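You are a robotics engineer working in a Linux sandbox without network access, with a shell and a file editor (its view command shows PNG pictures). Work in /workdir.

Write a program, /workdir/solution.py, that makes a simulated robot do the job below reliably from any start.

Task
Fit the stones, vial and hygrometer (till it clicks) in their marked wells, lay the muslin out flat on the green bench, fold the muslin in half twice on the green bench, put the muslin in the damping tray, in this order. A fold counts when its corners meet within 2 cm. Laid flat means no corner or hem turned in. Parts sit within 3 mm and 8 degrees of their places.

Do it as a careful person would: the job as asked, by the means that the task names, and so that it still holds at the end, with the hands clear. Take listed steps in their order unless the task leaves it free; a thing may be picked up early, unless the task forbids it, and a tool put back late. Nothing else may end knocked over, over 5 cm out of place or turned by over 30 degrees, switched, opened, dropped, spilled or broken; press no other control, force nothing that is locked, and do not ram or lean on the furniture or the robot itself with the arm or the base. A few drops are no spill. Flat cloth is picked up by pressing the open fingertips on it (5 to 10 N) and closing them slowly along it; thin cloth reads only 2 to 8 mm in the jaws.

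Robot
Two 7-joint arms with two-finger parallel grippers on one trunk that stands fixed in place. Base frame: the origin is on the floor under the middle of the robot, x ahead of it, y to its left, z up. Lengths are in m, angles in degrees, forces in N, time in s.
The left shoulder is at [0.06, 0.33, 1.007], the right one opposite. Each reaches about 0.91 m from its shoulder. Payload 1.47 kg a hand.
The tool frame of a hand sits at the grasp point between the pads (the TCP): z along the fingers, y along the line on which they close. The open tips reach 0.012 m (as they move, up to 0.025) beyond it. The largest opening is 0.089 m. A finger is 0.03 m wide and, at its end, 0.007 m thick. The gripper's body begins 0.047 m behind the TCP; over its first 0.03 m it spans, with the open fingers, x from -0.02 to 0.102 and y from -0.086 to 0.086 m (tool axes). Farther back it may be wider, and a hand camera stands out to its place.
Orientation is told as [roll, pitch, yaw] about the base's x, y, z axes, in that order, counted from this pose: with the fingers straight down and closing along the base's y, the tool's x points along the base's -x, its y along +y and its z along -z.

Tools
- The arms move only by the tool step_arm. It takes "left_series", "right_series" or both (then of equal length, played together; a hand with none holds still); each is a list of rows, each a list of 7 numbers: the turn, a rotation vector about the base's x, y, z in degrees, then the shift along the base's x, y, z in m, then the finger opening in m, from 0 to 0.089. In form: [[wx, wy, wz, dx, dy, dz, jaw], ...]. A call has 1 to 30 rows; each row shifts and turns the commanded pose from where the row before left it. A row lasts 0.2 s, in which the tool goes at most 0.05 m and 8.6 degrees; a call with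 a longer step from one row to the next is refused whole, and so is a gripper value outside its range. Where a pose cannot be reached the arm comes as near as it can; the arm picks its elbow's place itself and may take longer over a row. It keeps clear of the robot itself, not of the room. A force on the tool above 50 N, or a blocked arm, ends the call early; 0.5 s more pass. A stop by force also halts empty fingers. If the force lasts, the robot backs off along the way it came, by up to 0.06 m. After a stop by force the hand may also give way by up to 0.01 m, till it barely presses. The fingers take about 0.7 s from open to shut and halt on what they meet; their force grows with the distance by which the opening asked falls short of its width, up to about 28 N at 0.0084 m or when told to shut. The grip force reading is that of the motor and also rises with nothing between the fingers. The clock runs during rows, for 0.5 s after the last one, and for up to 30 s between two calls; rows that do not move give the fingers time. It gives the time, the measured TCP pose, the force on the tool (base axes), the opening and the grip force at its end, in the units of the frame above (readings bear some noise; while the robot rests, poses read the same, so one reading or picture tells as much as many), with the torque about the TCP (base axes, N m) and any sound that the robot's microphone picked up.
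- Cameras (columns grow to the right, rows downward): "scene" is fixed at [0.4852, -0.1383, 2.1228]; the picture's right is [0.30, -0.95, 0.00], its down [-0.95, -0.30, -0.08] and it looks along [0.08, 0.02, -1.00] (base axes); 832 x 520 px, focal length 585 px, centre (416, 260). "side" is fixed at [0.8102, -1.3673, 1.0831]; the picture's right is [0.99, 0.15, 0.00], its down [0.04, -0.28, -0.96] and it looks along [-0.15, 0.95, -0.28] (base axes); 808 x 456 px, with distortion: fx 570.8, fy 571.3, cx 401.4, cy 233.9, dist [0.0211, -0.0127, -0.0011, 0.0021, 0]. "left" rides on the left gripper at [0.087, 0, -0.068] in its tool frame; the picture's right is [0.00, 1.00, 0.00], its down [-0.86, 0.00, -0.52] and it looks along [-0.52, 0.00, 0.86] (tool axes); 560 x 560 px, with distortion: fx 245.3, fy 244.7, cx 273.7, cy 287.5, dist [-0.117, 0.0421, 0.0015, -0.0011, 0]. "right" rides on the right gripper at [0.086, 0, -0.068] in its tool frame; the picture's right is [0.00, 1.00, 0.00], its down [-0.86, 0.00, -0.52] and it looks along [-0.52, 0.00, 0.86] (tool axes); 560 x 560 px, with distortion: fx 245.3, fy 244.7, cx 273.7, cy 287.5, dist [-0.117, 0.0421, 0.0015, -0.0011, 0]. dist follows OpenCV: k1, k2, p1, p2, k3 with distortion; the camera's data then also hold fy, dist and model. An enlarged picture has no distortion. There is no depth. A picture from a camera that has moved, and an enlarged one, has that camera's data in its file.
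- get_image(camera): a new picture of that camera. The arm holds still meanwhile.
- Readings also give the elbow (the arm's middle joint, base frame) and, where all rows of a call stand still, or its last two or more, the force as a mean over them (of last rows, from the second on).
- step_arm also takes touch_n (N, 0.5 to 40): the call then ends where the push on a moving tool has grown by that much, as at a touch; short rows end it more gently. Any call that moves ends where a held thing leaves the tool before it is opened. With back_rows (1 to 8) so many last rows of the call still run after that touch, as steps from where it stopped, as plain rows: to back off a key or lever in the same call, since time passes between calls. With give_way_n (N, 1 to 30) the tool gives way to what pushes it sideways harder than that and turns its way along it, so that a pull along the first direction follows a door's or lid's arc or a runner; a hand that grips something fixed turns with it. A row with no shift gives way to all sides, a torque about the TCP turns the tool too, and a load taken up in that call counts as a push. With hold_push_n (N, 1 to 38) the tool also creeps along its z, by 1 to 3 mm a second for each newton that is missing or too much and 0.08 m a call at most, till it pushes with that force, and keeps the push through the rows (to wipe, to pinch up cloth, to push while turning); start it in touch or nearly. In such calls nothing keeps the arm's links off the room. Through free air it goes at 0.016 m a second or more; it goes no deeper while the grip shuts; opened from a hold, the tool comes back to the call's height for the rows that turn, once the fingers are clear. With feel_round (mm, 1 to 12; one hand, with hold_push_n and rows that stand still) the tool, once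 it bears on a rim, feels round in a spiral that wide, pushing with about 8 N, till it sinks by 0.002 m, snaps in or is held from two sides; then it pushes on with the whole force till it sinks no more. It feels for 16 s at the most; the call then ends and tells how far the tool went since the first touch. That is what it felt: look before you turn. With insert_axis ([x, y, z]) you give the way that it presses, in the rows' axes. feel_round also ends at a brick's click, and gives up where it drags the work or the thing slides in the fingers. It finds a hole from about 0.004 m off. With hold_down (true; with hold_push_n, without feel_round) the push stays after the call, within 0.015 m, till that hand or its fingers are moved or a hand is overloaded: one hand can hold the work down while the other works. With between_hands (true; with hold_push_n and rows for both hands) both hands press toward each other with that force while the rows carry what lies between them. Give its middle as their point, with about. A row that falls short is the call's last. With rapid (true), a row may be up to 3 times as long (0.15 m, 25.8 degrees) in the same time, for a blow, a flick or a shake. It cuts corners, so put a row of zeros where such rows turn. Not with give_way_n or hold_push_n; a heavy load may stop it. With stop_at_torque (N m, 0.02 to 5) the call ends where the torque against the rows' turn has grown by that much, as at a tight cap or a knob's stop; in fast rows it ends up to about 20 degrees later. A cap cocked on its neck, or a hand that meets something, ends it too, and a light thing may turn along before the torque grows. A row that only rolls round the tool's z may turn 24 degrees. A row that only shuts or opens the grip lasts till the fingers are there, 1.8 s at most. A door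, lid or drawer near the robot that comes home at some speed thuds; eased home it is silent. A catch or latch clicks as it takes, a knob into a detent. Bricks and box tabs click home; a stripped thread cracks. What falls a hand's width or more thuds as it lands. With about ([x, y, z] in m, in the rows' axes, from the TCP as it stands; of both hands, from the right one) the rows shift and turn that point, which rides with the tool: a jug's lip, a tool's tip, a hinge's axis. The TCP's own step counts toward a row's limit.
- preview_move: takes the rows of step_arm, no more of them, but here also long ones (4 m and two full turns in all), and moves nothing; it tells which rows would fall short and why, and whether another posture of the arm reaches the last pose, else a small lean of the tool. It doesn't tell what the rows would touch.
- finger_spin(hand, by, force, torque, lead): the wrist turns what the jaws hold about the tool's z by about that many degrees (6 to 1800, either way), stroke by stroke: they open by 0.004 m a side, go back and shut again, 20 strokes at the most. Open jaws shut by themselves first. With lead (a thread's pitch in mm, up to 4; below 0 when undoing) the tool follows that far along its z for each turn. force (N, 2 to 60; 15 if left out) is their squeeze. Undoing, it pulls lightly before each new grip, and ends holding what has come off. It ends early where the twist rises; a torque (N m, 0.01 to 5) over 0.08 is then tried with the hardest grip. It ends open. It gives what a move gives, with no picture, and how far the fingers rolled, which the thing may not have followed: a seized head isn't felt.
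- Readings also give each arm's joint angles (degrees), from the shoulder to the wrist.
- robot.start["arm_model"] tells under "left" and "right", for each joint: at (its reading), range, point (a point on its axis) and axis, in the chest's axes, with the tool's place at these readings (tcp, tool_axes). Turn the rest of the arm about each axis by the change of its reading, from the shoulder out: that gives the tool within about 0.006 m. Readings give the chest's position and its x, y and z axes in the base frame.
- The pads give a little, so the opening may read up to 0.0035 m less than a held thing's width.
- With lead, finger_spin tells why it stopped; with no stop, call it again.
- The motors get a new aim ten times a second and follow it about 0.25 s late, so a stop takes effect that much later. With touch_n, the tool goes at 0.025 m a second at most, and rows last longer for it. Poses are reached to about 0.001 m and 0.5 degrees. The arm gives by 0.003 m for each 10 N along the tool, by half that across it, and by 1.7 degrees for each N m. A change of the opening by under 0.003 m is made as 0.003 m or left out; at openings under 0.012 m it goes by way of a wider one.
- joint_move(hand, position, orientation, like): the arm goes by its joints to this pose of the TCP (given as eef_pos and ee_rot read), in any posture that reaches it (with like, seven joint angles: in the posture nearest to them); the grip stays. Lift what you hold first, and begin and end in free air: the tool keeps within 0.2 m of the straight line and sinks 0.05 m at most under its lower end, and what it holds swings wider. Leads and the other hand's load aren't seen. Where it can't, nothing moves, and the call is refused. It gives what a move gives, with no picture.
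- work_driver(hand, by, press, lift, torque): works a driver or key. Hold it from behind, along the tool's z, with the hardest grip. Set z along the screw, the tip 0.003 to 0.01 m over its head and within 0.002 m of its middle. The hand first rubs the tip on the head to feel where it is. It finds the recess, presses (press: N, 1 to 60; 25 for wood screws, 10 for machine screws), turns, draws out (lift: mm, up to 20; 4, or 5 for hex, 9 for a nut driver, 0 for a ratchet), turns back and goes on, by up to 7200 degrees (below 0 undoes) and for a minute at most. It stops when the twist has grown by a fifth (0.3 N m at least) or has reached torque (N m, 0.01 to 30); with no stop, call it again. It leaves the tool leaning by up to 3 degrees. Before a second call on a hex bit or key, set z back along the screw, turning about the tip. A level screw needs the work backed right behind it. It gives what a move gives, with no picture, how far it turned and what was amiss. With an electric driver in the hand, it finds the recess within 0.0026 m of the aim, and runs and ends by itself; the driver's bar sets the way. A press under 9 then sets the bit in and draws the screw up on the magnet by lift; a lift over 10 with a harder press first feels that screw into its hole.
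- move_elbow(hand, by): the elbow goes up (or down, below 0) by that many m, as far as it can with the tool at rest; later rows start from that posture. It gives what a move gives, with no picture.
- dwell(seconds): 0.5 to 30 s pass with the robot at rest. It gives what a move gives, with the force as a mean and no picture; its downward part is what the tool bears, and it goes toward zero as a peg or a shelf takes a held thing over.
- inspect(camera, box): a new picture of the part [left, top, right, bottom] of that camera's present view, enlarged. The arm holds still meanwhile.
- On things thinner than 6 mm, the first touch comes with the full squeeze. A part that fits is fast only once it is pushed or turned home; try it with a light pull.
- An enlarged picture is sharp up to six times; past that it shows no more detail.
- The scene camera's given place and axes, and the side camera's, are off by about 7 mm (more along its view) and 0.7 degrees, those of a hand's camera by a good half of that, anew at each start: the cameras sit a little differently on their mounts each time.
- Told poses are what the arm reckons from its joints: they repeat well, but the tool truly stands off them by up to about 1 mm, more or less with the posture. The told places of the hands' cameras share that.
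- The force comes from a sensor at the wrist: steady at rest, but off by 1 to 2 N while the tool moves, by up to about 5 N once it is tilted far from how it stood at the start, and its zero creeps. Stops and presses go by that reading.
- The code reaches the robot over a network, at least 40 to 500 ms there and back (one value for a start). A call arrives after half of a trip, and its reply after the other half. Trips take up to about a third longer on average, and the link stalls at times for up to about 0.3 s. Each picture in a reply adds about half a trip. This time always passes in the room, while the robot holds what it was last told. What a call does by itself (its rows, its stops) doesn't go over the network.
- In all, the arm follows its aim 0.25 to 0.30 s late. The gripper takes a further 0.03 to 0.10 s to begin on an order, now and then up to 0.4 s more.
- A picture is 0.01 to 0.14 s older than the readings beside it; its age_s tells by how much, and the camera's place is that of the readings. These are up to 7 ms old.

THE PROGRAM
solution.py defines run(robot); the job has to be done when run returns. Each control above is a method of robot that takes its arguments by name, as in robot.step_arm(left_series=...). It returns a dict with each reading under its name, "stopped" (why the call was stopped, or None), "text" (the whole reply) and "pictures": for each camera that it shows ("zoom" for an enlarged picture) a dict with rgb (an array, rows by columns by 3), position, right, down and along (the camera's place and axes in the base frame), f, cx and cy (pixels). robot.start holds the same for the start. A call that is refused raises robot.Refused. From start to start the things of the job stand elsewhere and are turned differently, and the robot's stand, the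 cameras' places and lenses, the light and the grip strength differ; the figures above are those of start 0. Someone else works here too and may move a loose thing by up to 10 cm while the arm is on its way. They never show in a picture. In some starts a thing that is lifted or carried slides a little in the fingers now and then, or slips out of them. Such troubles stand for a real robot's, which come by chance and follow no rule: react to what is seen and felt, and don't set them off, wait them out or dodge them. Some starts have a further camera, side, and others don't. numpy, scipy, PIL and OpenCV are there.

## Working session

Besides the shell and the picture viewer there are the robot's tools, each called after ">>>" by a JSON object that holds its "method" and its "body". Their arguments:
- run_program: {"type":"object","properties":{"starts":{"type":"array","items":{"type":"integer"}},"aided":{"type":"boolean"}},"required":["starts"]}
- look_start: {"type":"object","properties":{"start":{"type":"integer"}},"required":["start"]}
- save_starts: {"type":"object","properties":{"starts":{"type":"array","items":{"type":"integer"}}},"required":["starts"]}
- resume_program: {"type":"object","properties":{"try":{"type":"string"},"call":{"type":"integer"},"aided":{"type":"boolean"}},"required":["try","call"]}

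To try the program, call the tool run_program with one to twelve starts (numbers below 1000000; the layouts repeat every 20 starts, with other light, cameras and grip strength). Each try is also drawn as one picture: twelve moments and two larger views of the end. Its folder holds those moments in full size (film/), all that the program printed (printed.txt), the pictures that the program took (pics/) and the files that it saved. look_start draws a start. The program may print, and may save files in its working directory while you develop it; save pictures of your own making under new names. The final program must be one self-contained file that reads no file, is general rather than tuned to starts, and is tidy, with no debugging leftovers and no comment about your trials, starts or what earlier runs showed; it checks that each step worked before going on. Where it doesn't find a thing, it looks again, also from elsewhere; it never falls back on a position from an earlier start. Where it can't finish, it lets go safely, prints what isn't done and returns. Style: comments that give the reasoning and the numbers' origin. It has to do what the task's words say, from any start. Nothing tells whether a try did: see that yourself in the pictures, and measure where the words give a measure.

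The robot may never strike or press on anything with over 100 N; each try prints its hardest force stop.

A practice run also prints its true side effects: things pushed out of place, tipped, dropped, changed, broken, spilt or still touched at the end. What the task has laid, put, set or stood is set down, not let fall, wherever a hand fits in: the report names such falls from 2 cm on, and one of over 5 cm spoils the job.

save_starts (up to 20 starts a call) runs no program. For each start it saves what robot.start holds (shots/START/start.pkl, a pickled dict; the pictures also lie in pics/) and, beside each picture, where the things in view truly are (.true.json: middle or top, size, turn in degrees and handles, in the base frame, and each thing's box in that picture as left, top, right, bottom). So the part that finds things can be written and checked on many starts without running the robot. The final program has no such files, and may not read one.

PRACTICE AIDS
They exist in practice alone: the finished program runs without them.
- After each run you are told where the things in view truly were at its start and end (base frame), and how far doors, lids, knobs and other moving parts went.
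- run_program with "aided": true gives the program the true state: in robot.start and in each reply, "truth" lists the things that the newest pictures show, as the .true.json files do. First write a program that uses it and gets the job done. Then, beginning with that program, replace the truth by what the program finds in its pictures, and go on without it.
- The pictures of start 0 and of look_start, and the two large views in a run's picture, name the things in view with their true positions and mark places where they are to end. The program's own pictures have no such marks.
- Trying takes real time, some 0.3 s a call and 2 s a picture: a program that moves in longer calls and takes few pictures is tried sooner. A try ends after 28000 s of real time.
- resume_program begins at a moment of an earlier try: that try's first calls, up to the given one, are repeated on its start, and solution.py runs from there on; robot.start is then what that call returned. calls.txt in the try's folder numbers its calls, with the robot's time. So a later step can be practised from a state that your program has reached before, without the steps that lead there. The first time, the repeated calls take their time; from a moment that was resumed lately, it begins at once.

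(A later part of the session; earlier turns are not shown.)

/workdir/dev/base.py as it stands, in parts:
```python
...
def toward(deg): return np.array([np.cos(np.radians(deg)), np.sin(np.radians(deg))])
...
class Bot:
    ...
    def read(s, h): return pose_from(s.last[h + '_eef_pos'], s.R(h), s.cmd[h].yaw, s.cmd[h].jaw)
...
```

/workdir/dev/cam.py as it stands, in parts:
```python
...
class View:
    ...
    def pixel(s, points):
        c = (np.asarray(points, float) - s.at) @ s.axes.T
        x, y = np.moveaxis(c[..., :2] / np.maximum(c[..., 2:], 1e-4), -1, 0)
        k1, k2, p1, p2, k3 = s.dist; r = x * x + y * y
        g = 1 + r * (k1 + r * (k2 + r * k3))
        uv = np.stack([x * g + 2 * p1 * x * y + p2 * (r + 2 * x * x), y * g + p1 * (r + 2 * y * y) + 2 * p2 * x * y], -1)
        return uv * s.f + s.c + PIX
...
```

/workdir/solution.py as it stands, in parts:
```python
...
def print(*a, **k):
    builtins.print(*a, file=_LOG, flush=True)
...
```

```bash
cd /workdir; cat dev/cam.py; cat dev/cloth1.py
```

```text
from scipy import ndimage, optimize

BENCH_Z = 0.73
class View:
    def __init__(s, pic, shift=(0, 0, 0)):
        s.rgb = pic['rgb']; s.at = np.array(pic['position'], float) + shift
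        s.axes = np.array([pic['right'], pic['down'], pic['along']], float)
        s.f = np.array([pic['f'], pic.get('fy') or pic['f']]); s.c = np.array([pic['cx'], pic['cy']])
        s.dist = np.zeros(5) if pic.get('dist') is None else np.array(pic['dist'], float)
    def pixel(s, points):
        c = (np.asarray(points, float) - s.at) @ s.axes.T
        x, y = np.moveaxis(c[..., :2] / np.maximum(c[..., 2:], 1e-4), -1, 0)
        k1, k2, p1, p2, k3 = s.dist; r = x * x + y * y
        g = 1 + r * (k1 + r * (k2 + r * k3))
        uv = np.stack([x * g + 2 * p1 * x * y + p2 * (r + 2 * x * x), y * g + p1 * (r + 2 * y * y) + 2 * p2 * x * y], -1)
        return uv * s.f + s.c + PIX
    def ray(s, pixels):
        n = ((np.asarray(pixels, float) - PIX - s.c) / s.f).reshape(-1, 1, 2)
        n = cv2.undistortPointsIter(n, np.eye(3), s.dist, None, None, (cv2.TERM_CRITERIA_COUNT, 30, 0)).reshape(-1, 2)
        return (np.c_[n, np.ones(len(n))] @ s.axes).reshape(np.shape(pixels)[:-1] + (3,))
    def hit(s, pixels, z):
        d = s.ray(pixels); return s.at + d * ((z - s.at[2]) / d[..., 2])[..., None]
PIX = -0.5
def sample(image, uv):
    return ndimage.map_coordinates(image, [uv[..., 1], uv[..., 0]], order=1, mode='nearest')

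def finger_shift(pic, p, R, width, hx=0.015, tip=0.012):
    view = View(pic)
    grey = ndimage.gaussian_filter(view.rgb[..., 1].astype(float), 1.0)
    pts, nrm = [], []
    for side in (-1, 1):
        y = side * width / 2
        line = np.array([[hx, y + side * 0.006, tip], [hx, y, tip], [-hx, y, tip], [-hx, y, tip - 0.02]]) @ R.T + p
        for a, b, n in zip(line, line[1:], (6, 10, 10)):
            d = unit(view.pixel(b) - view.pixel(a))
            for t in np.linspace(0.2, 0.8, n):
                pts.append(a + t * (b - a)); nrm.append(side * np.array([-d[1], d[0]]))
    pts, nrm = np.array(pts), np.array(nrm)
    def cost(t):
        uv = view.pixel(pts - (np.asarray(t) @ R.T)[..., None, :])
        a, b = sample(grey, uv + nrm), sample(grey, uv - nrm)
        return -np.mean(np.clip((a - b) / (sample(grey, uv + 3 * nrm) + sample(grey, uv - 3 * nrm) + 10), -0.3, 0.3), -1)
    g = np.arange(-0.009, 0.0091, 0.001)
    grid = np.stack(np.meshgrid(g, g, g), -1).reshape(-1, 3)
    t0 = grid[np.argmin(cost(grid))]
    r = optimize.minimize(cost, t0, method='Nelder-Mead', options=dict(initial_simplex=np.vstack([t0, t0 + 0.0005 * np.eye(3)]), xatol=2e-5))
    return r.x, -r.fun, view.pixel(pts - r.x @ R.T)
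def slack(b, h, q):
    z = q.R[:, 2]; d = q.p - b.shoulder[h]
    out = unit([d[0], d[1], 0]); u = unit(out - z * (out @ z))
    return 0.649 - np.linalg.norm(d - 0.247 * z - 0.076 * u)
def leaned(b, h, q, most=45, way=None, spare=0.02):
    way = unit(q.p[:2] - b.shoulder[h][:2]) if way is None else np.asarray(way, float)
    for a in np.arange(0, most + 0.1, 2.5):
        r = q.but(lean=q.lean + a * way)
        if slack(b, h, r) >= spare: return r
    return None

class Plan:
    def __init__(s, centre, half, res=0.001):
        s.res = res; s.o = np.asarray(centre, float)[:2] - half; s.n = int(round(2 * half / res))
    def xy(s, uv): return s.o + np.asarray(uv, float) * s.res
    def uv(s, xy): return (np.asarray(xy, float) - s.o) / s.res
    def of(s, view, z, rows=None):
        g = np.arange(s.n); p = s.xy(np.stack(np.meshgrid(g, g), -1))
        P = np.dstack([p, np.full((s.n, s.n), z)])
        uv = view.pixel(P).astype(np.float32); H, W = view.rgb.shape[:2]
        ok = (uv[..., 0] > 0) & (uv[..., 0] < W - 1) & (uv[..., 1] > 0) & (uv[..., 1] < (rows or H) - 1) & ((P - view.at) @ view.axes[2] > 0.02)
        return cv2.remap(view.rgb, uv[..., 0], uv[..., 1], cv2.INTER_LINEAR), ok

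def tints(rgb, blur=1.2):
    L = np.log(cv2.GaussianBlur(rgb.astype(np.float32), (0, 0), blur) + 4)
    return L[..., 0] - L[..., 1], L[..., 2] - L[..., 1], L[..., 1]
def bench_tint(rg, bg, ok):
    g = ok & (rg < -0.08) & (bg < -0.02) & (rg > -0.4)
    return np.median(rg[g]), np.median(bg[g])

def picture(b, h, box=None):
    o = b.r.get_image(camera=h) if box is None else b.r.inspect(camera=h, box=[int(x) for x in box])
    b.seen = o.get('truth')
    return View(o['pictures'][h if box is None else 'zoom'], b.R(h) @ b.shift[h])
def calibrate(b, h):
    pic = b.r.get_image(camera=h)['pictures'][h]
    b.shift[h], sc, _ = finger_shift(pic, np.array(b.last[h + '_eef_pos']), b.R(h), b.width(h))
    print('shift', h, b.shift[h].round(4), round(sc, 2))
CAM = np.array([0.087, 0, -0.068])
def aim(b, h, at, target, yaw):
    """camera at `at`, target 19 deg above the picture's middle"""
    want = unit(np.asarray(target, float) - at)
    def miss(l): return Pose(at, yaw, l).R @ [-np.sin(np.radians(12)), 0, np.cos(np.radians(12))] - want
    q = Pose(at, yaw, optimize.least_squares(miss, [0.1, 0.1]).x, 0.089)
    return q.but(p=at - q.R @ CAM)

def cloth_mask(b, plan, view, z, rows=None):
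    im, ok = plan.of(view, z, rows)
    rg, bg, L = tints(im); r0, b0 = bench_tint(rg, bg, ok)
    zone = np.zeros(ok.shape, np.uint8); cv2.fillConvexPoly(zone, plan.uv(b.bench).round().astype(np.int32), 1)
    zone = cv2.erode(zone, np.ones((13, 13), np.uint8))
    cv2.fillConvexPoly(zone, plan.uv(b.tray_box).round().astype(np.int32), 0)
    m = (ok & (zone > 0) & (rg > r0 + 0.12) & (L > np.median(L[ok & (zone > 0)]) - 0.9)).astype(np.uint8)
    m = cv2.morphologyEx(m, cv2.MORPH_OPEN, np.ones((3, 3), np.uint8))
    cs, _ = cv2.findContours(m, cv2.RETR_EXTERNAL, cv2.CHAIN_APPROX_NONE)
    c = max(cs, key=cv2.contourArea)
    m[:] = 0; cv2.drawContours(m, [c], -1, 1, -1)
    return im, m, plan.xy(c[:, 0])
def resample(c, step=0.001):
    c = ndimage.gaussian_filter1d(c, 1.2, axis=0, mode='wrap')
    if np.sum(c[:, 0] * np.roll(c[:, 1], -1) - c[:, 1] * np.roll(c[:, 0], -1)) < 0: c = c[::-1]
    c = np.vstack([c, c[:1]]); s = np.r_[0, np.cumsum(np.linalg.norm(np.diff(c, axis=0), axis=1))]
    t = np.arange(0, s[-1], step)
    return np.c_[np.interp(t, s, c[:, 0]), np.interp(t, s, c[:, 1])]
def cross(a, b): return a[..., 0] * b[..., 1] - a[..., 1] * b[..., 0]
def tips(c):
    n = len(c)
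    a, d = c - np.roll(c, 14, 0), np.roll(c, -14, 0) - c
    turn = np.degrees(np.arctan2(cross(a, d), np.sum(a * d, 1)))
    out = []
    for i in np.flatnonzero((turn == ndimage.maximum_filter1d(turn, 41, mode='wrap')) & (turn > 22)):
        dirs, runs, pts = [], [], []
        for sg in (-1, 1):
            seg = c[(i + sg * np.arange(4, 32)) % n]; m = seg.mean(0)
            v = np.linalg.svd(seg - m)[2][0]; v = v * np.sign(v @ (m - c[i]))
            run = 10
            for k in range(20, min(400, n // 2), 10):
                seg = c[(i + sg * np.arange(3, k)) % n]
                if np.abs(cross(seg - seg[0], unit(seg[-1] - seg[0]))).max() > 0.0015 + 0.04 * k * 0.001: break
                run = k
            dirs.append(v); runs.append(run * 0.001); pts.append(m)
        ang = np.degrees(np.arccos(np.clip(dirs[0] @ dirs[1], -1, 1)))
        t = cross(pts[1] - pts[0], dirs[1]) / (cross(dirs[0], dirs[1]) + 1e-9)
        apex = pts[0] + t * dirs[0]
        blunt = np.linalg.norm(c[(i + np.arange(-8, 9)) % n] - apex, axis=1).min()
        score = np.exp(-((ang - 90) / 18) ** 2) * np.exp(-(max(blunt - 0.002, 0) / 0.003) ** 2) * (0.4 + 0.6 * min(min(runs), 0.08) / 0.08)
        out.append(dict(i=i, p=c[i], into=unit(dirs[0] + dirs[1]), ang=ang, runs=runs, blunt=blunt, score=score, dirs=dirs))
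    return out

def look(b, centre, tag):
    h = 'left'
    b.go(right=Pose([0.33, -0.42, 1.05], b.legal_yaw('right', [0.33, -0.42], 90, 360), (0, 0), 0.089), left=b.cmd[h].but(z=max(0.95, b.cmd[h].p[2])))
    out = unit(centre - b.shoulder[h][:2]); side = np.array([-out[1], out[0]]); views = []
    for off in (-0.15 * out + 0.14 * side, -0.15 * out - 0.17 * side, 0.10 * out, -0.02 * out):
        at = np.array([*(centre + off), BENCH_Z + 0.5])
        q = aim(b, h, at, [*centre, BENCH_Z], heading(out) + 180)
        b.go1(h, q, step=0.048)
        views.append(picture(b, h, [100, 10, 450, 360]))
    t = [t for t in b.seen or [] if t['name'] == 'muslin']; t = t[0] if t else None
    plan = Plan(centre, 0.36)
    im, m, c = cloth_mask(b, plan, views[-1], BENCH_Z + 0.002, rows=490)
    c = resample(c); T = tips(c)
    keep(tag, dict(views=[v.__dict__ for v in views], truth=t, centre=centre, bench=b.bench, tray_box=b.tray_box))
    for k in T:
        u = plan.uv(k['p']).astype(int); cv2.circle(im, tuple(map(int, u)), 6, (255, 0, 0), 1); cv2.putText(im, '%.2f' % k['score'], tuple(map(int, u + 6)), 0, 0.6, (255, 0, 0), 2)
    if t:
        for p in t['own_corners']:
            u = plan.uv(p[:2]).astype(int); cv2.circle(im, tuple(map(int, u)), 3, (0, 0, 255), -1)
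        print(tag, 'truth', t['own_corners'], t['lies_open'], t['top_z'])
    b.dbg = (im, plan, tag)
    return c, T, m.sum() * 1e-6
def dbg_save(b, picks=()):
    im, plan, tag = b.dbg
    for k in picks: cv2.circle(im, tuple(map(int, plan.uv(k['p']))), 14, (255, 255, 0), 2)
    cv2.imwrite(tag + '.png', im[..., ::-1])

def grip_pose(b, h, k, near=None, jaw=0.056, inset=0.036):
    xy = k['p'] + (inset - jaw / 2) * k['into']
    return Pose([*xy, 0.755], b.legal_yaw(h, xy, heading(k['into']) + 90, near=near), (0, 0), jaw)
def pinch2(b, G, push=7):
    b.go(**{h: [q.but(z=max(0.9, min(b.cmd[h].p[2], 0.95))), q.but(z=0.765)] for h, q in G.items()}, step=0.048)
    for h, q in G.items():
        b.go1(h, q.but(z=0.745), step=0.004, touch_n=3)
    P = {h: [b.cmd[h]] * 2 + [b.cmd[h].but(jaw=j) for j in np.linspace(G[h].jaw, 0.014, 7)[1:]] + [b.cmd[h].but(jaw=0)] * 2 for h in G}
    b.play(P, hold_push_n=push)
    for h in G: b.show('pinched', h)
def release(b, hs):
    b.go(**{h: b.cmd[h].but(jaw=0.04) for h in hs})
    b.go(**{h: [b.cmd[h].but(z=0.80), b.cmd[h].but(z=0.90)] for h in hs}, step=0.03)

def one_hand(b, k):
    h = 'left'
    pinch2(b, {h: grip_pose(b, h, k, near=180)})
    q = b.cmd[h]
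    top = leaned(b, h, q.but(p=[b.x0 + 0.12, b.yc - 0.14, 1.24]))
    b.go1(h, [q.but(z=0.86), top], rest=2); b.show('up', h)
    b.go1(h, q.but(p=[b.x0 + 0.04, b.yc + 0.2, 0.765]), step=0.035)
    release(b, [h])
def two_hand(b, kl, kr):
    pinch2(b, {'left': grip_pose(b, 'left', kl, near=270), 'right': grip_pose(b, 'right', kr, near=110)})
    span = np.linalg.norm(b.cmd['left'].p - b.cmd['right'].p)
    b.go(**{h: b.cmd[h].but(z=0.85) for h in HANDS})
    def at(x, z, span):
        return {h: leaned(b, h, Pose([x, b.yc + sg * span / 2, z], y, (0, 0), 0), way=(1, 0), most=60) for h, sg, y in (('left', 1, 270), ('right', -1, 90))}
    b.go(**at(b.x0 + 0.2, 1.13, span - 0.01))
    for h in HANDS: b.show('up', h)
    st = b.go(**at(b.x0 + 0.2, 1.13, 0.48), step=0.005, touch_n=2.5); print(st)
    for h in HANDS: b.show('taut', h)
    span = np.linalg.norm(b.cmd['left'].p - b.cmd['right'].p) - 0.008; print('span', span)
    b.go(**at(b.x0 + 0.36, 1.13, span), rest=2)
    b.zoom_on('scene', [0.6, b.yc, 0.9], 0.3)
    b.go(**at(b.x0 + 0.02, 0.765, span), step=0.035)
    release(b, HANDS)

def setup(b):
    b.shift = {}
    T = {t['name']: t for t in b.r.get_image(camera='scene')['truth']}
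    for c in ('left', 'right', 'side'):
        for t in b.r.get_image(camera=c)['truth']: T.setdefault(t['name'], t)
    x, y, _ = T['green bench']['top']
    b.bench = np.array([[x - .39, y - .59], [x + .39, y - .59], [x + .39, y + .36], [x + .16, y + .59], [x - .39, y + .59]])
    tr = T['damping tray']; u = toward(tr['yaw']); v = toward(tr['yaw'] + 90); c = np.array(tr['centre'][:2])
    b.tray_box = np.array([c + i * 0.14 * u + j * 0.185 * v for i, j in ((-1, -1), (1, -1), (1, 1), (-1, 1))])
    b.x0 = max(x - .39 + 0.04, 0.30); b.yc = min((b.tray_box[:, 1].max() + y + .59) / 2, max(0.1, b.tray_box[:, 1].max() + 0.22))
    print('x0', b.x0, 'yc', b.yc)
    return T, c, u, v

def scene_plan(b, tag, centre=(0.47, 0.1), half=0.26):
    o = b.zoom_on('scene', [*centre, 0.73], half + 0.03)
    t = [t for t in o.get('truth', []) if t['name'] == 'muslin']
    t = t[0] if t else b.truth()
    im, _ = Plan(centre, half).of(View(o['pictures']['zoom']), 0.732)
    cv2.imwrite(tag + '.png', im[..., ::-1]); print(tag, t['own_corners'], t['lies_open'], t['top_z'])
    return t
def hand_plan(b, tag, centre=(0.47, 0.1), half=0.26, H=0.45):
    h = 'left'; centre = np.array(centre)
    b.go(right=Pose([0.33, -0.38, 0.98], b.legal_yaw('right', [0.33, -0.42], 90, 360), (0, 0), b.cmd['right'].jaw), left=b.cmd[h].but(z=max(0.9, b.cmd[h].p[2])), step=0.048)
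    out = unit(centre - b.shoulder[h][:2])
    b.go1(h, aim(b, h, np.array([*centre, BENCH_Z + H]), [*centre, BENCH_Z], heading(out) + 180), step=0.048)
    v = picture(b, h, [100, 10, 450, 360])
    t = [t for t in b.seen if t['name'] == 'muslin'][0]
    pl = Plan(centre, half); im, _ = pl.of(v, 0.732)
    for p in t['own_corners']: cv2.circle(im, tuple(map(int, pl.uv(p[:2]))), 2, (0, 0, 255), -1)
    cv2.putText(im, '%.2f ' % t['lies_open'] + ' '.join('%d' % round(1000 * (p[2] - 0.731)) for p in t['own_corners']), (5, 2 * int(half * 1000) - 8), 0, 0.7, (255, 255, 0), 2)
    cv2.imwrite(tag + '.png', im[..., ::-1]); print(tag, t['own_corners'], t['lies_open'], t['top_z'])
    return t
def wipe(b, h, start, end, hold_at, push=2.5, hold=10):
    o = other(h); d = unit(end - start)
    q = Pose([*start, 0.765], b.legal_yaw(h, start, heading(d) + 90), (0, 0), 0.0)
    k = Pose([*hold_at, 0.765], b.legal_yaw(o, hold_at, heading(d) + 90), (0, 0), 0.0)
    b.go(**{h: [q.but(z=0.88), q], o: [k.but(z=0.88), k]}, step=0.048)
    b.go1(o, k.but(z=0.745), step=0.004, touch_n=3)
    b.play({o: [b.cmd[o]] * 4}, hold_push_n=hold, hold_down=True); b.show('hold', o)
    b.go1(h, q.but(z=0.745), step=0.004, touch_n=2)
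    b.go1(h, b.cmd[h].but(xy=end), step=0.008, hold_push_n=push); b.show('wiped', h); b.show('hold', o)
    b.go(**{x: b.cmd[x].but(z=0.82) for x in HANDS})
```

View /workdir/start0/pics/000_scene.png

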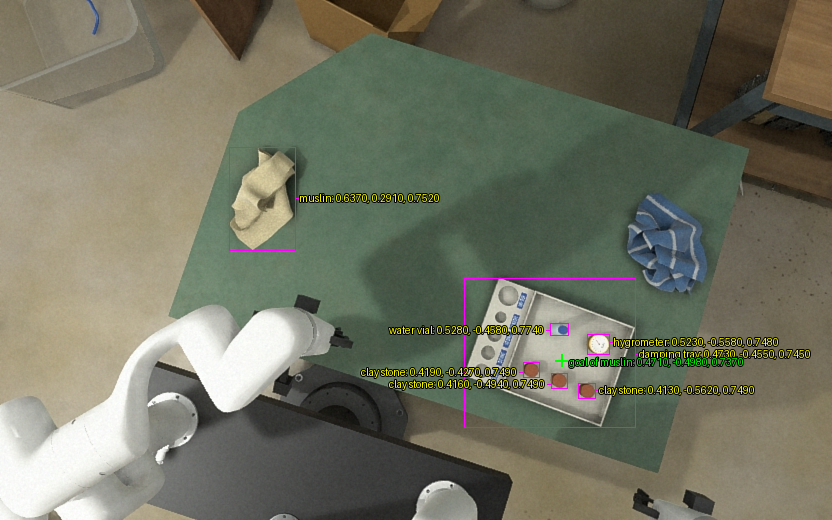

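```bash
cd /workdir; cat solution.py | tail -30; python3 - <<'E'
import pickle
d=pickle.load(open('runs/006_start0/tray.pkl','rb'))
print(type(d), d.keys() if isinstance(d,dict) else len(d))
def show(x,ind=0):
    if isinstance(x,dict):
        for k,v in x.items():
            if hasattr(v,'shape') and v.size>12: print(' '*ind,k,v.shape)
            elif isinstance(v,(dict,)) : print(' '*ind,k); show(v,ind+2)
            elif isinstance(v,list) and v and isinstance(v[0],dict): print(' '*ind,k,len(v)); show(v[0],ind+2)
            else: print(' '*ind,k,v)
    elif isinstance(x,(list,tuple)):
        print(' '*ind,'list',len(x)); show(x[0],ind+2)
show(d)
E
cat shots/0/pics/*scene*.true.json | head -150
```

```text
    v = picture(b, h, [100, 10, 450, 360])
    t = [t for t in b.seen if t['name'] == 'muslin'][0]
    pl = Plan(centre, half); im, _ = pl.of(v, 0.732)
    for p in t['own_corners']: cv2.circle(im, tuple(map(int, pl.uv(p[:2]))), 2, (0, 0, 255), -1)
    cv2.putText(im, '%.2f ' % t['lies_open'] + ' '.join('%d' % round(1000 * (p[2] - 0.731)) for p in t['own_corners']), (5, 2 * int(half * 1000) - 8), 0, 0.7, (255, 255, 0), 2)
    cv2.imwrite(tag + '.png', im[..., ::-1]); print(tag, t['own_corners'], t['lies_open'], t['top_z'])
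    return t
def wipe(b, h, start, end, hold_at, push=2.5, hold=10):
    o = other(h); d = unit(end - start)
    q = Pose([*start, 0.765], b.legal_yaw(h, start, heading(d) + 90), (0, 0), 0.0)
    k = Pose([*hold_at, 0.765], b.legal_yaw(o, hold_at, heading(d) + 90), (0, 0), 0.0)
    b.go(**{h: [q.but(z=0.88), q], o: [k.but(z=0.88), k]}, step=0.048)
    b.go1(o, k.but(z=0.745), step=0.004, touch_n=3)
    b.play({o: [b.cmd[o]] * 4}, hold_push_n=hold, hold_down=True); b.show('hold', o)
    b.go1(h, q.but(z=0.745), step=0.004, touch_n=2)
    b.go1(h, b.cmd[h].but(xy=end), step=0.008, hold_push_n=push); b.show('wiped', h); b.show('hold', o)
    b.go(**{x: b.cmd[x].but(z=0.82) for x in HANDS})

def run(robot):
    b = Bot(robot)
    b.shift={h:np.zeros(3) for h in HANDS}
    t=hand_plan(b,'s0'); C=np.array(t['own_corners'])[:,:2]; mid=C.mean(0)
    h='right'; d=unit(C[0]-mid); xy=C[0]-0.008*d
    q=Pose([*xy,0.78],b.legal_yaw(h,xy,heading(d)+90),(0,0),0.0)
    b.go1(h,[q.but(z=0.9),q]); b.go1(h,q.but(z=0.745),step=0.004,touch_n=5); b.play({h:[b.cmd[h]]*4},hold_push_n=8); b.go1(h,q.but(z=0.85))
    t=hand_plan(b,'s1')
    for n,(i,h,push) in enumerate(((0,'right',2.5),(3,'left',2.5),(2,'left',2.5),(1,'right',1.5))):
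        C=np.array(t['own_corners'])[:,:2]; mid=C.mean(0); d=unit(C[i]-mid)
        wipe(b,h,C[i]-0.07*d,C[i]+0.03*d,mid-0.12*d,push=push)
        t=hand_plan(b,'s%d'%(n+2))
<class 'dict'> dict_keys(['views', 'truth', 'shift'])
 views [({'rgb': array([[[ 78,  95,  79],
        [ 76,  94,  77],
        [ 74,  95,  76],
        ...,
        [101, 127, 104],
        [103, 130, 108],
        [105, 131, 109]],

       [[ 77,  95,  77],
        [ 77,  96,  78],
        [ 80,  99,  81],
        ...,
        [103, 128, 104],
        [101, 126, 103],
        [103, 131, 106]],

       [[ 77,  95,  78],
        [ 76,  95,  78],
        [ 78,  96,  77],
        ...,
        [105, 128, 106],
        [104, 128, 105],
        [105, 131, 106]],

       ...,

       [[ 38,  38,  38],
        [ 38,  40,  38],
        [ 39,  41,  39],
        ...,
        [ 32,  31,  30],
        [ 30,  30,  29],
        [ 29,  32,  30]],

       [[ 36,  37,  36],
        [ 36,  36,  36],
        [ 37,  37,  37],
        ...,
        [ 33,  32,  30],
        [ 31,  30,  27],
        [ 30,  31,  27]],

       [[ 38,  39,  38],
        [ 40,  39,  40],
        [ 37,  37,  38],
        ...,
        [ 31,  31,  28],
        [ 33,  32,  30],
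        [ 31,  33,  30]]], shape=(560, 560, 3), dtype=uint8), 'at': array([ 0.48103983, -0.32227282,  0.99771731]), 'axes': array([[ 0.0233, -0.9997,  0.0012],
       [-0.9455, -0.0216,  0.3248],
       [-0.3247, -0.0087, -0.9457]]), 'f': array([245.3, 244.7]), 'c': array([273.7, 287.5]), 'dist': array([-0.117 ,  0.0421,  0.0015, -0.0011,  0.    ])}, {'rgb': array([[[ 62,  79,  63],
        [ 57,  72,  58],
        [ 54,  68,  55],
        ...,
        [ 71,  88,  72],
        [ 71,  89,  72],
        [ 71,  88,  72]],

       [[ 61,  75,  61],
        [ 59,  74,  61],
        [ 60,  73,  60],
        ...,
        [ 74,  91,  75],
        [ 74,  92,  76],
        [ 72,  90,  74]],

       [[ 58,  73,  60],
        [ 60,  76,  60],
        [ 59,  74,  60],
        ...,
        [ 72,  91,  75],
        [ 73,  92,  75],
        [ 70,  88,  72]],

       ...,

       [[154, 143, 120],
        [155, 144, 121],
        [156, 146, 124],
        ...,
        [113, 104,  82],
        [114, 104,  82],
        [115, 107,  84]],

       [[154, 142, 120],
        [154, 142, 119],
        [157, 147, 123],
        ...,
        [112, 103,  82],
        [114, 104,  84],
        [114, 105,  84]],

       [[157, 148, 123],
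        [158, 147, 123],
        [158, 147, 122],
        ...,
        [112, 103,  80],
        [113, 104,  82],
        [111, 100,  79]]], shape=(560, 560, 3), dtype=uint8), 'at': array([ 0.48133983, -0.32207282,  0.99761731]), 'axes': array([[ 0.0232, -0.9997,  0.0016],
       [-0.945 , -0.0214,  0.3262],
       [-0.3261, -0.0091, -0.9453]]), 'f': array([382.9, 382.9]), 'c': array([276.6, 423.2]), 'dist': array([0., 0., 0., 0., 0.])}, array([[ 0.97679409,  0.02231559,  0.21301483],
       [ 0.02216656, -0.99974952,  0.0030882 ],
       [ 0.21303039,  0.00170527, -0.97704409]]), [0.4087, -0.3228, 0.9193]), ({'rgb': array([[[ 72,  92,  75],
        [ 77,  97,  79],
        [ 76,  94,  77],
        ...,
        [101, 127, 106],
        [ 99, 126, 104],
        [103, 125, 105]],

       [[ 73,  93,  76],
        [ 74,  94,  77],
        [ 72,  92,  74],
        ...,
        [103, 130, 106],
        [104, 130, 107],
        [103, 128, 107]],

       [[ 76,  95,  79],
        [ 78,  98,  80],
        [ 76,  95,  78],
        ...,
        [105, 131, 109],
        [104, 130, 108],
        [103, 128, 107]],

       ...,

       [[ 47,  47,  47],
        [ 45,  45,  44],
        [ 44,  44,  43],
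        ...,
        [ 35,  35,  34],
        [ 34,  35,  33],
        [ 36,  36,  32]],

       [[ 48,  46,  47],
        [ 44,  43,  43],
        [ 42,  43,  41],
        ...,
        [ 36,  36,  35],
        [ 34,  33,  33],
        [ 34,  32,  32]],

       [[ 43,  43,  42],
        [ 42,  43,  42],
        [ 43,  45,  43],
        ...,
        [ 36,  37,  36],
        [ 33,  32,  32],
        [ 33,  31,  31]]], shape=(560, 560, 3), dtype=uint8), 'at': array([ 0.47822452, -0.32231511,  0.92770723]), 'axes': array([[-0.9996, -0.0272,  0.0037],
       [-0.0244,  0.9436,  0.33  ],
       [-0.0124,  0.3298, -0.9439]]), 'f': array([245.3, 244.7]), 'c': array([273.7, 287.5]), 'dist': array([-0.117 ,  0.0421,  0.0015, -0.0011,  0.    ])}, {'rgb': array([[[113, 110, 104],
        [120, 118, 108],
        [121, 119, 109],
        ...,
        [113, 110,  99],
        [119, 116, 105],
        [117, 115, 104]],

       [[109, 108,  98],
        [117, 115, 106],
        [115, 113, 104],
        ...,
        [116, 113, 103],
        [123, 119, 107],
        [120, 116, 107]],

       [[108, 108,  97],
        [115, 113, 103],
        [112, 109, 101],
        ...,
        [120, 119, 108],
        [126, 123, 112],
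        [124, 120, 110]],

       ...,

       [[ 57,  71,  59],
        [ 56,  71,  59],
        [ 54,  68,  56],
        ...,
        [108, 123, 109],
        [109, 124, 111],
        [106, 121, 107]],

       [[ 58,  74,  61],
        [ 56,  72,  58],
        [ 53,  70,  56],
        ...,
        [109, 124, 110],
        [109, 125, 111],
        [109, 125, 111]],

       [[ 58,  73,  60],
        [ 54,  69,  57],
        [ 54,  70,  56],
        ...,
        [108, 124, 108],
        [109, 124, 111],
        [111, 126, 111]]], shape=(560, 560, 3), dtype=uint8), 'at': array([ 0.47812452, -0.32271511,  0.92770723]), 'axes': array([[-0.9996, -0.0273,  0.0034],
       [-0.0246,  0.9435,  0.3304],
       [-0.0122,  0.3302, -0.9438]]), 'f': array([382.9, 382.9]), 'c': array([276.6, 423.2]), 'dist': array([0., 0., 0., 0., 0.])}, array([[ 0.02560492, -0.99967023,  0.00195301],
       [-0.97781241, -0.02545129, -0.20793055],
       [ 0.20791169,  0.00341437, -0.97814164]]), [0.4782, -0.2496, 0.8497]), ({'rgb': array([[[176, 171, 162],
        [178, 175, 163],
        [182, 178, 168],
        ...,
        [171, 156, 129],
        [143, 130, 104],
        [ 96,  85,  60]],

       [[179, 175, 164],
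        [182, 177, 167],
        [183, 179, 169],
        ...,
        [179, 165, 135],
        [168, 156, 129],
        [144, 133, 106]],

       [[177, 175, 163],
        [181, 177, 166],
        [186, 181, 169],
        ...,
        [179, 166, 135],
        [179, 167, 139],
        [171, 158, 130]],

       ...,

       [[ 34,  33,  32],
        [ 33,  34,  32],
        [ 32,  32,  30],
        ...,
        [ 32,  33,  30],
        [ 30,  31,  30],
        [ 28,  28,  27]],

       [[ 33,  31,  31],
        [ 32,  32,  32],
        [ 31,  31,  30],
        ...,
        [ 37,  36,  33],
        [ 36,  35,  32],
        [ 35,  33,  30]],

       [[ 34,  33,  33],
        [ 34,  33,  34],
        [ 34,  34,  33],
        ...,
        [ 37,  35,  33],
        [ 38,  37,  34],
        [ 39,  35,  35]]], shape=(560, 560, 3), dtype=uint8), 'at': array([ 0.4763173 , -0.32082089,  0.99740894]), 'axes': array([[-0.5208,  0.8537,  0.003 ],
       [ 0.8073,  0.4914,  0.3269],
       [ 0.2775,  0.1727, -0.9451]]), 'f': array([245.3, 244.7]), 'c': array([273.7, 287.5]), 'dist': array([-0.117 ,  0.0421,  0.0015, -0.0011,  0.    ])}, {'rgb': array([[[148, 144, 133],
        [136, 133, 122],
        [136, 132, 121],
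        ...,
        [147, 135, 112],
        [144, 133, 111],
        [147, 136, 112]],

       [[142, 137, 127],
        [137, 132, 122],
        [138, 133, 123],
        ...,
        [149, 137, 114],
        [148, 136, 112],
        [149, 138, 113]],

       [[141, 135, 126],
        [136, 130, 120],
        [139, 131, 122],
        ...,
        [149, 138, 113],
        [150, 136, 112],
        [150, 138, 113]],

       ...,

       [[ 81, 101,  83],
        [ 81, 101,  83],
        [ 80, 102,  82],
        ...,
        [ 86, 105,  86],
        [ 85, 104,  86],
        [ 84, 102,  84]],

       [[ 80, 100,  83],
        [ 80, 101,  82],
        [ 81, 101,  81],
        ...,
        [ 86, 105,  88],
        [ 86, 106,  88],
        [ 86, 105,  87]],

       [[ 79,  98,  81],
        [ 78,  98,  79],
        [ 82,  99,  82],
        ...,
        [ 86, 104,  88],
        [ 87, 107,  89],
        [ 86, 104,  86]]], shape=(560, 560, 3), dtype=uint8), 'at': array([ 0.4762173 , -0.32092089,  0.99730894]), 'axes': array([[-0.521 ,  0.8536,  0.0033],
       [ 0.8072,  0.4915,  0.3269],
       [ 0.2774,  0.173 , -0.9451]]), 'f': array([382.9, 382.9]), 'c': array([276.6, 423.2]), 'dist': array([0., 0., 0., 0., 0.])}, array([[-0.83547552, -0.51920571, -0.18001689],
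       [-0.50797708,  0.8546476 , -0.10740937],
       [ 0.20961856,  0.00170655, -0.97778175]]), [0.5401, -0.2839, 0.9193]), ({'rgb': array([[[ 83, 101,  82],
        [ 84, 101,  82],
        [ 82,  98,  79],
        ...,
        [111, 102,  81],
        [107,  96,  78],
        [107,  96,  77]],

       [[ 83, 100,  80],
        [ 82, 100,  80],
        [ 83, 101,  81],
        ...,
        [109,  98,  79],
        [106,  95,  76],
        [106,  94,  76]],

       [[ 84, 102,  83],
        [ 83, 100,  82],
        [ 82,  99,  82],
        ...,
        [109,  98,  80],
        [109,  97,  79],
        [110,  98,  80]],

       ...,

       [[ 32,  31,  30],
        [ 31,  30,  29],
        [ 29,  28,  27],
        ...,
        [ 39,  38,  36],
        [ 38,  40,  35],
        [ 38,  39,  35]],

       [[ 35,  33,  33],
        [ 31,  31,  29],
        [ 30,  31,  29],
        ...,
        [ 40,  39,  37],
        [ 40,  40,  37],
        [ 37,  36,  33]],

       [[ 31,  29,  30],
        [ 29,  29,  27],
        [ 28,  31,  28],
        ...,
        [ 41,  40,  40],
        [ 42,  41,  39],
        [ 37,  37,  34]]], shape=(560, 560, 3), dtype=uint8), 'at': array([ 0.55643842, -0.24477749,  1.04946966]), 'axes': array([[-0.8265, -0.4483,  0.3406],
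       [-0.3951,  0.8928,  0.2163],
       [-0.4011,  0.0442, -0.915 ]]), 'f': array([245.3, 244.7]), 'c': array([273.7, 287.5]), 'dist': array([-0.117 ,  0.0421,  0.0015, -0.0011,  0.    ])}, {'rgb': array([[[73, 90, 73],
        [69, 87, 71],
        [70, 88, 72],
        ...,
        [64, 78, 64],
        [65, 78, 66],
        [63, 76, 66]],

       [[74, 89, 73],
        [73, 89, 74],
        [72, 89, 74],
        ...,
        [67, 79, 65],
        [68, 80, 67],
        [66, 80, 69]],

       [[70, 87, 71],
        [70, 87, 71],
        [71, 88, 73],
        ...,
        [66, 79, 66],
        [68, 79, 67],
        [66, 79, 68]],

       ...,

       [[67, 81, 68],
        [66, 81, 67],
        [67, 80, 67],
        ...,
        [50, 50, 49],
        [48, 48, 49],
        [49, 49, 50]],

       [[65, 78, 64],
        [66, 80, 65],
        [67, 80, 67],
        ...,
        [50, 50, 50],
        [47, 46, 46],
        [49, 50, 49]],

       [[67, 80, 63],
        [66, 79, 64],
        [66, 80, 67],
        ...,
        [52, 51, 50],
        [50, 49, 49],
        [49, 49, 48]]], shape=(560, 560, 3), dtype=uint8), 'at': array([ 0.55643842, -0.24477749,  1.04956966]), 'axes': array([[-0.8267, -0.448 ,  0.3404],
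       [-0.3948,  0.893 ,  0.2162],
       [-0.4009,  0.0444, -0.9151]]), 'f': array([382.9, 382.9]), 'c': array([276.6, 423.2]), 'dist': array([0., 0., 0., 0., 0.])}, array([[ 0.54360789, -0.82801203, -0.13742834],
       [-0.78800449, -0.44708993, -0.42327239],
       [ 0.2890318 ,  0.33838836, -0.89551881]]), [0.5021, -0.2011, 0.9693]), ({'rgb': array([[[113, 134, 112],
        [115, 135, 115],
        [117, 136, 115],
        ...,
        [100, 124, 101],
        [102, 127, 102],
        [102, 129, 103]],

       [[112, 132, 112],
        [114, 134, 112],
        [114, 133, 110],
        ...,
        [101, 122,  99],
        [103, 126, 101],
        [102, 127, 102]],

       [[113, 133, 112],
        [112, 132, 110],
        [112, 132, 108],
        ...,
        [100, 123, 100],
        [102, 126, 102],
        [101, 126, 103]],

       ...,

       [[ 39,  39,  36],
        [ 38,  36,  34],
        [ 38,  36,  36],
        ...,
        [ 36,  35,  32],
        [ 35,  34,  32],
        [ 37,  38,  34]],

       [[ 40,  38,  36],
        [ 41,  39,  37],
        [ 38,  36,  34],
        ...,
        [ 37,  37,  34],
        [ 35,  34,  31],
        [ 36,  37,  34]],

       [[ 41,  37,  35],
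        [ 43,  42,  38],
        [ 37,  37,  33],
        ...,
        [ 37,  39,  36],
        [ 36,  37,  35],
        [ 39,  39,  37]]], shape=(560, 560, 3), dtype=uint8), 'at': array([ 0.40198642, -0.39915435,  1.04977294]), 'axes': array([[ 0.5394, -0.8385, -0.077 ],
       [-0.8417, -0.5396, -0.0211],
       [-0.0238,  0.0762, -0.9968]]), 'f': array([245.3, 244.7]), 'c': array([273.7, 287.5]), 'dist': array([-0.117 ,  0.0421,  0.0015, -0.0011,  0.    ])}, {'rgb': array([[[ 85, 102,  86],
        [ 79,  98,  82],
        [ 77,  97,  80],
        ...,
        [ 65,  84,  68],
        [ 66,  83,  66],
        [ 65,  82,  65]],

       [[ 76,  95,  80],
        [ 75,  95,  78],
        [ 75,  96,  78],
        ...,
        [ 66,  84,  67],
        [ 67,  86,  69],
        [ 67,  85,  68]],

       [[ 74,  93,  79],
        [ 75,  97,  78],
        [ 76,  97,  79],
        ...,
        [ 67,  85,  69],
        [ 67,  85,  69],
        [ 69,  87,  70]],

       ...,

       [[ 14,  12,  10],
        [ 16,  14,  12],
        [ 16,  13,  10],
        ...,
        [102,  99,  91],
        [ 98,  95,  87],
        [102,  98,  90]],

       [[ 14,  13,  11],
        [ 15,  14,  12],
        [ 15,  14,  11],
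        ...,
        [103, 100,  91],
        [ 98,  95,  86],
        [105, 102,  92]],

       [[ 15,  15,  13],
        [ 15,  14,  11],
        [ 16,  16,  11],
        ...,
        [112, 110, 101],
        [111, 108,  98],
        [114, 110, 100]]], shape=(560, 560, 3), dtype=uint8), 'at': array([ 0.40208642, -0.39915435,  1.04987294]), 'axes': array([[ 0.539 , -0.8387, -0.0773],
       [-0.8419, -0.5392, -0.021 ],
       [-0.024 ,  0.0765, -0.9968]]), 'f': array([382.9, 382.9]), 'c': array([276.6, 423.2]), 'dist': array([0., 0., 0., 0., 0.])}, array([[ 0.73436724,  0.53818767,  0.41359255],
       [ 0.42227989, -0.83932077,  0.34237456],
       [ 0.53139858, -0.07677685, -0.84363551]]), [0.3634, -0.4132, 0.9513]), ({'rgb': array([[[161, 148, 127],
        [163, 151, 129],
        [160, 150, 126],
        ...,
        [ 78,  98,  82],
        [ 78,  97,  80],
        [ 76,  94,  77]],

       [[163, 150, 129],
        [162, 151, 128],
        [160, 148, 127],
        ...,
        [ 78,  98,  81],
        [ 76,  96,  79],
        [ 75,  94,  77]],

       [[163, 151, 129],
        [163, 151, 129],
        [162, 151, 130],
        ...,
        [ 78,  97,  80],
        [ 78,  97,  80],
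        [ 76,  95,  79]],

       ...,

       [[ 40,  38,  37],
        [ 40,  39,  34],
        [ 39,  38,  34],
        ...,
        [ 56,  57,  55],
        [ 55,  56,  54],
        [ 53,  52,  51]],

       [[ 37,  34,  35],
        [ 37,  36,  32],
        [ 41,  39,  37],
        ...,
        [ 56,  57,  55],
        [ 57,  57,  55],
        [ 54,  57,  53]],

       [[ 40,  39,  37],
        [ 37,  35,  32],
        [ 39,  39,  37],
        ...,
        [ 55,  56,  54],
        [ 59,  58,  56],
        [ 59,  61,  57]]], shape=(560, 560, 3), dtype=uint8), 'at': array([ 0.47987018, -0.31883066,  0.94780235]), 'axes': array([[ 8.535e-01,  5.212e-01,  3.000e-04],
       [ 4.925e-01, -8.065e-01,  3.271e-01],
       [ 1.706e-01, -2.790e-01, -9.450e-01]]), 'f': array([245.3, 244.7]), 'c': array([273.7, 287.5]), 'dist': array([-0.117 ,  0.0421,  0.0015, -0.0011,  0.    ])}, {'rgb': array([[[ 82, 101,  84],
        [ 83,  98,  84],
        [ 82,  99,  84],
        ...,
        [ 55,  66,  54],
        [ 57,  68,  57],
        [ 54,  69,  55]],

       [[ 83,  99,  86],
        [ 83,  99,  85],
        [ 82,  98,  82],
        ...,
        [ 54,  66,  55],
        [ 55,  66,  55],
        [ 54,  65,  55]],

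       [[ 83,  99,  84],
        [ 83,  99,  83],
        [ 83, 100,  84],
        ...,
        [ 57,  67,  55],
        [ 54,  64,  54],
        [ 54,  64,  54]],

       ...,

       [[ 96,  58,  42],
        [ 99,  60,  44],
        [ 94,  55,  40],
        ...,
        [ 70,  88,  71],
        [ 72,  89,  73],
        [ 72,  88,  72]],

       [[ 92,  53,  36],
        [ 93,  55,  38],
        [ 91,  52,  36],
        ...,
        [ 71,  89,  72],
        [ 72,  89,  73],
        [ 72,  88,  73]],

       [[ 96,  57,  40],
        [ 98,  59,  42],
        [ 98,  57,  42],
        ...,
        [ 74,  91,  75],
        [ 74,  89,  75],
        [ 74,  90,  72]]], shape=(560, 560, 3), dtype=uint8), 'at': array([ 0.47977018, -0.31883066,  0.94770235]), 'axes': array([[ 8.538e-01,  5.207e-01,  4.000e-04],
       [ 4.918e-01, -8.067e-01,  3.276e-01],
       [ 1.707e-01, -2.795e-01, -9.448e-01]]), 'f': array([382.9, 382.9]), 'c': array([276.6, 423.2]), 'dist': array([0., 0., 0., 0., 0.])}, array([[-0.50962432,  0.8535508 , -0.10832399],
       [ 0.83489866,  0.52100963,  0.17746319],
       [ 0.20791169,  0.        , -0.9781476 ]]), [0.5171, -0.3822, 0.8695])]
 truth
   damping tray
     name damping tray
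     centre [0.473, -0.455, 0.745]
     size [0.24, 0.33, 0.03]
     yaw -3.0
     tilt 0
     foot_top_z [0.73, 0.76]
   clay stone
     name clay stone
     centre [0.419, -0.427, 0.749]
     size [0.032, 0.032, 0.024]
     yaw 177.0
     tilt 0
     foot_top_z [0.737, 0.761]
   water vial
     name water vial
     centre [0.528, -0.458, 0.774]
     size [0.026, 0.026, 0.074]
     yaw 177.0
     tilt 0
     foot_top_z [0.737, 0.811]
   hygrometer
     name hygrometer
     centre [0.523, -0.558, 0.748]
     size [0.046, 0.046, 0.022]
     yaw -3.0
     tilt 0
     foot_top_z [0.737, 0.759]
   muslin
     name muslin
     centre [0.637, 0.291, 0.752]
     corners [[0.712, 0.244, 0.75], [0.727, 0.339, 0.746], [0.526, 0.346, 0.735], [0.489, 0.279, 0.734]]
     top_z 0.802
     own_corners [[0.654, 0.315, 0.734], [0.727, 0.339, 0.746], [0.583, 0.263, 0.768], [0.489, 0.279, 0.734]]
     lies_open 0.21
   green bench
     name green bench
     top [0.68, -0.18, 0.73]
     size [1.18, 0.78]
     yaw -90.0
   damper
     name damper
     top [0.471, -0.498, 0.737]
     size [0.228, 0.232]
     yaw -3.0
 shift
   left [-0.00381987  0.00332279  0.0047027 ]
   right [0.0011635  0.0014174  0.00597001]
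{"time_s": 0.0, "things": [{"name": "damping tray", "centre": [0.473, -0.455, 0.745], "size": [0.24, 0.33, 0.03], "yaw": -3.0, "tilt": 0, "foot_top_z": [0.73, 0.76], "box": [464, 278, 635, 427]}, {"name": "clay stone", "centre": [0.413, -0.562, 0.749], "size": [0.032, 0.032, 0.024], "yaw": 177.0, "tilt": 0, "foot_top_z": [0.737, 0.761], "box": [578, 383, 595, 398]}, {"name": "clay stone", "centre": [0.416, -0.494, 0.749], "size": [0.032, 0.032, 0.024], "yaw": 177.0, "tilt": 0, "foot_top_z": [0.737, 0.761], "box": [551, 373, 567, 388]}, {"name": "clay stone", "centre": [0.419, -0.427, 0.749], "size": [0.032, 0.032, 0.024], "yaw": 177.0, "tilt": 0, "foot_top_z": [0.737, 0.761], "box": [523, 362, 539, 377]}, {"name": "water vial", "centre": [0.528, -0.458, 0.774], "size": [0.026, 0.026, 0.074], "yaw": 177.0, "tilt": 0, "foot_top_z": [0.737, 0.811], "box": [550, 323, 568, 335]}, {"name": "hygrometer", "centre": [0.523, -0.558, 0.748], "size": [0.046, 0.046, 0.022], "yaw": -3.0, "tilt": 0, "foot_top_z": [0.737, 0.759], "box": [587, 334, 609, 354]}, {"name": "muslin", "centre": [0.637, 0.291, 0.752], "corners": [[0.712, 0.244, 0.75], [0.727, 0.339, 0.746], [0.526, 0.346, 0.735], [0.489, 0.279, 0.734]], "top_z": 0.802, "own_corners": [[0.654, 0.315, 0.734], [0.727, 0.339, 0.746], [0.583, 0.263, 0.768], [0.489, 0.279, 0.734]], "lies_open": 0.21, "box": [229, 147, 295, 250]}, {"name": "green bench", "top": [0.68, -0.18, 0.73], "size": [1.18, 0.78], "yaw": -90.0}, {"name": "damper", "top": [0.471, -0.498, 0.737], "size": [0.228, 0.232], "yaw": -3.0}]}
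```

```bash
cd /workdir; cat > dev/t4.py <<'E'
import pickle,sys
exec(open('dev/base.py').read()); exec(open('dev/cam.py').read())
def V(d):
    v=View.__new__(View); v.__dict__.update(d); return v
def rect(view,c,yaw,z,ur,vr,res=0.0004):
    u=np.arange(ur[0],ur[1],res); v=np.arange(vr[1],vr[0],-res)
    U,W=np.meshgrid(u,v); p=np.array(c)[:2]+U[...,None]*toward(yaw)+W[...,None]*toward(yaw+90)
    uv=view.pixel(np.dstack([p,np.full(U.shape,z)])).astype(np.float32)
    return cv2.remap(view.rgb,uv[...,0],uv[...,1],cv2.INTER_LINEAR)
if __name__=='__main__':
    d=pickle.load(open('runs/006_start%s/tray.pkl'%sys.argv[1],'rb')); t=d['truth']['damping tray']
    ims=[rect(V(v[0]),t['centre'],t['yaw'],0.76,(-0.14,0.14),(0.05,0.19)) for v in d['views']]
    im=np.vstack([np.hstack(ims[i:i+2]) for i in (0,2,4)])
    cv2.imwrite('v/a.png',im[...,::-1])
E
python3 dev/t4.py 0
```

```text
(no output)
```

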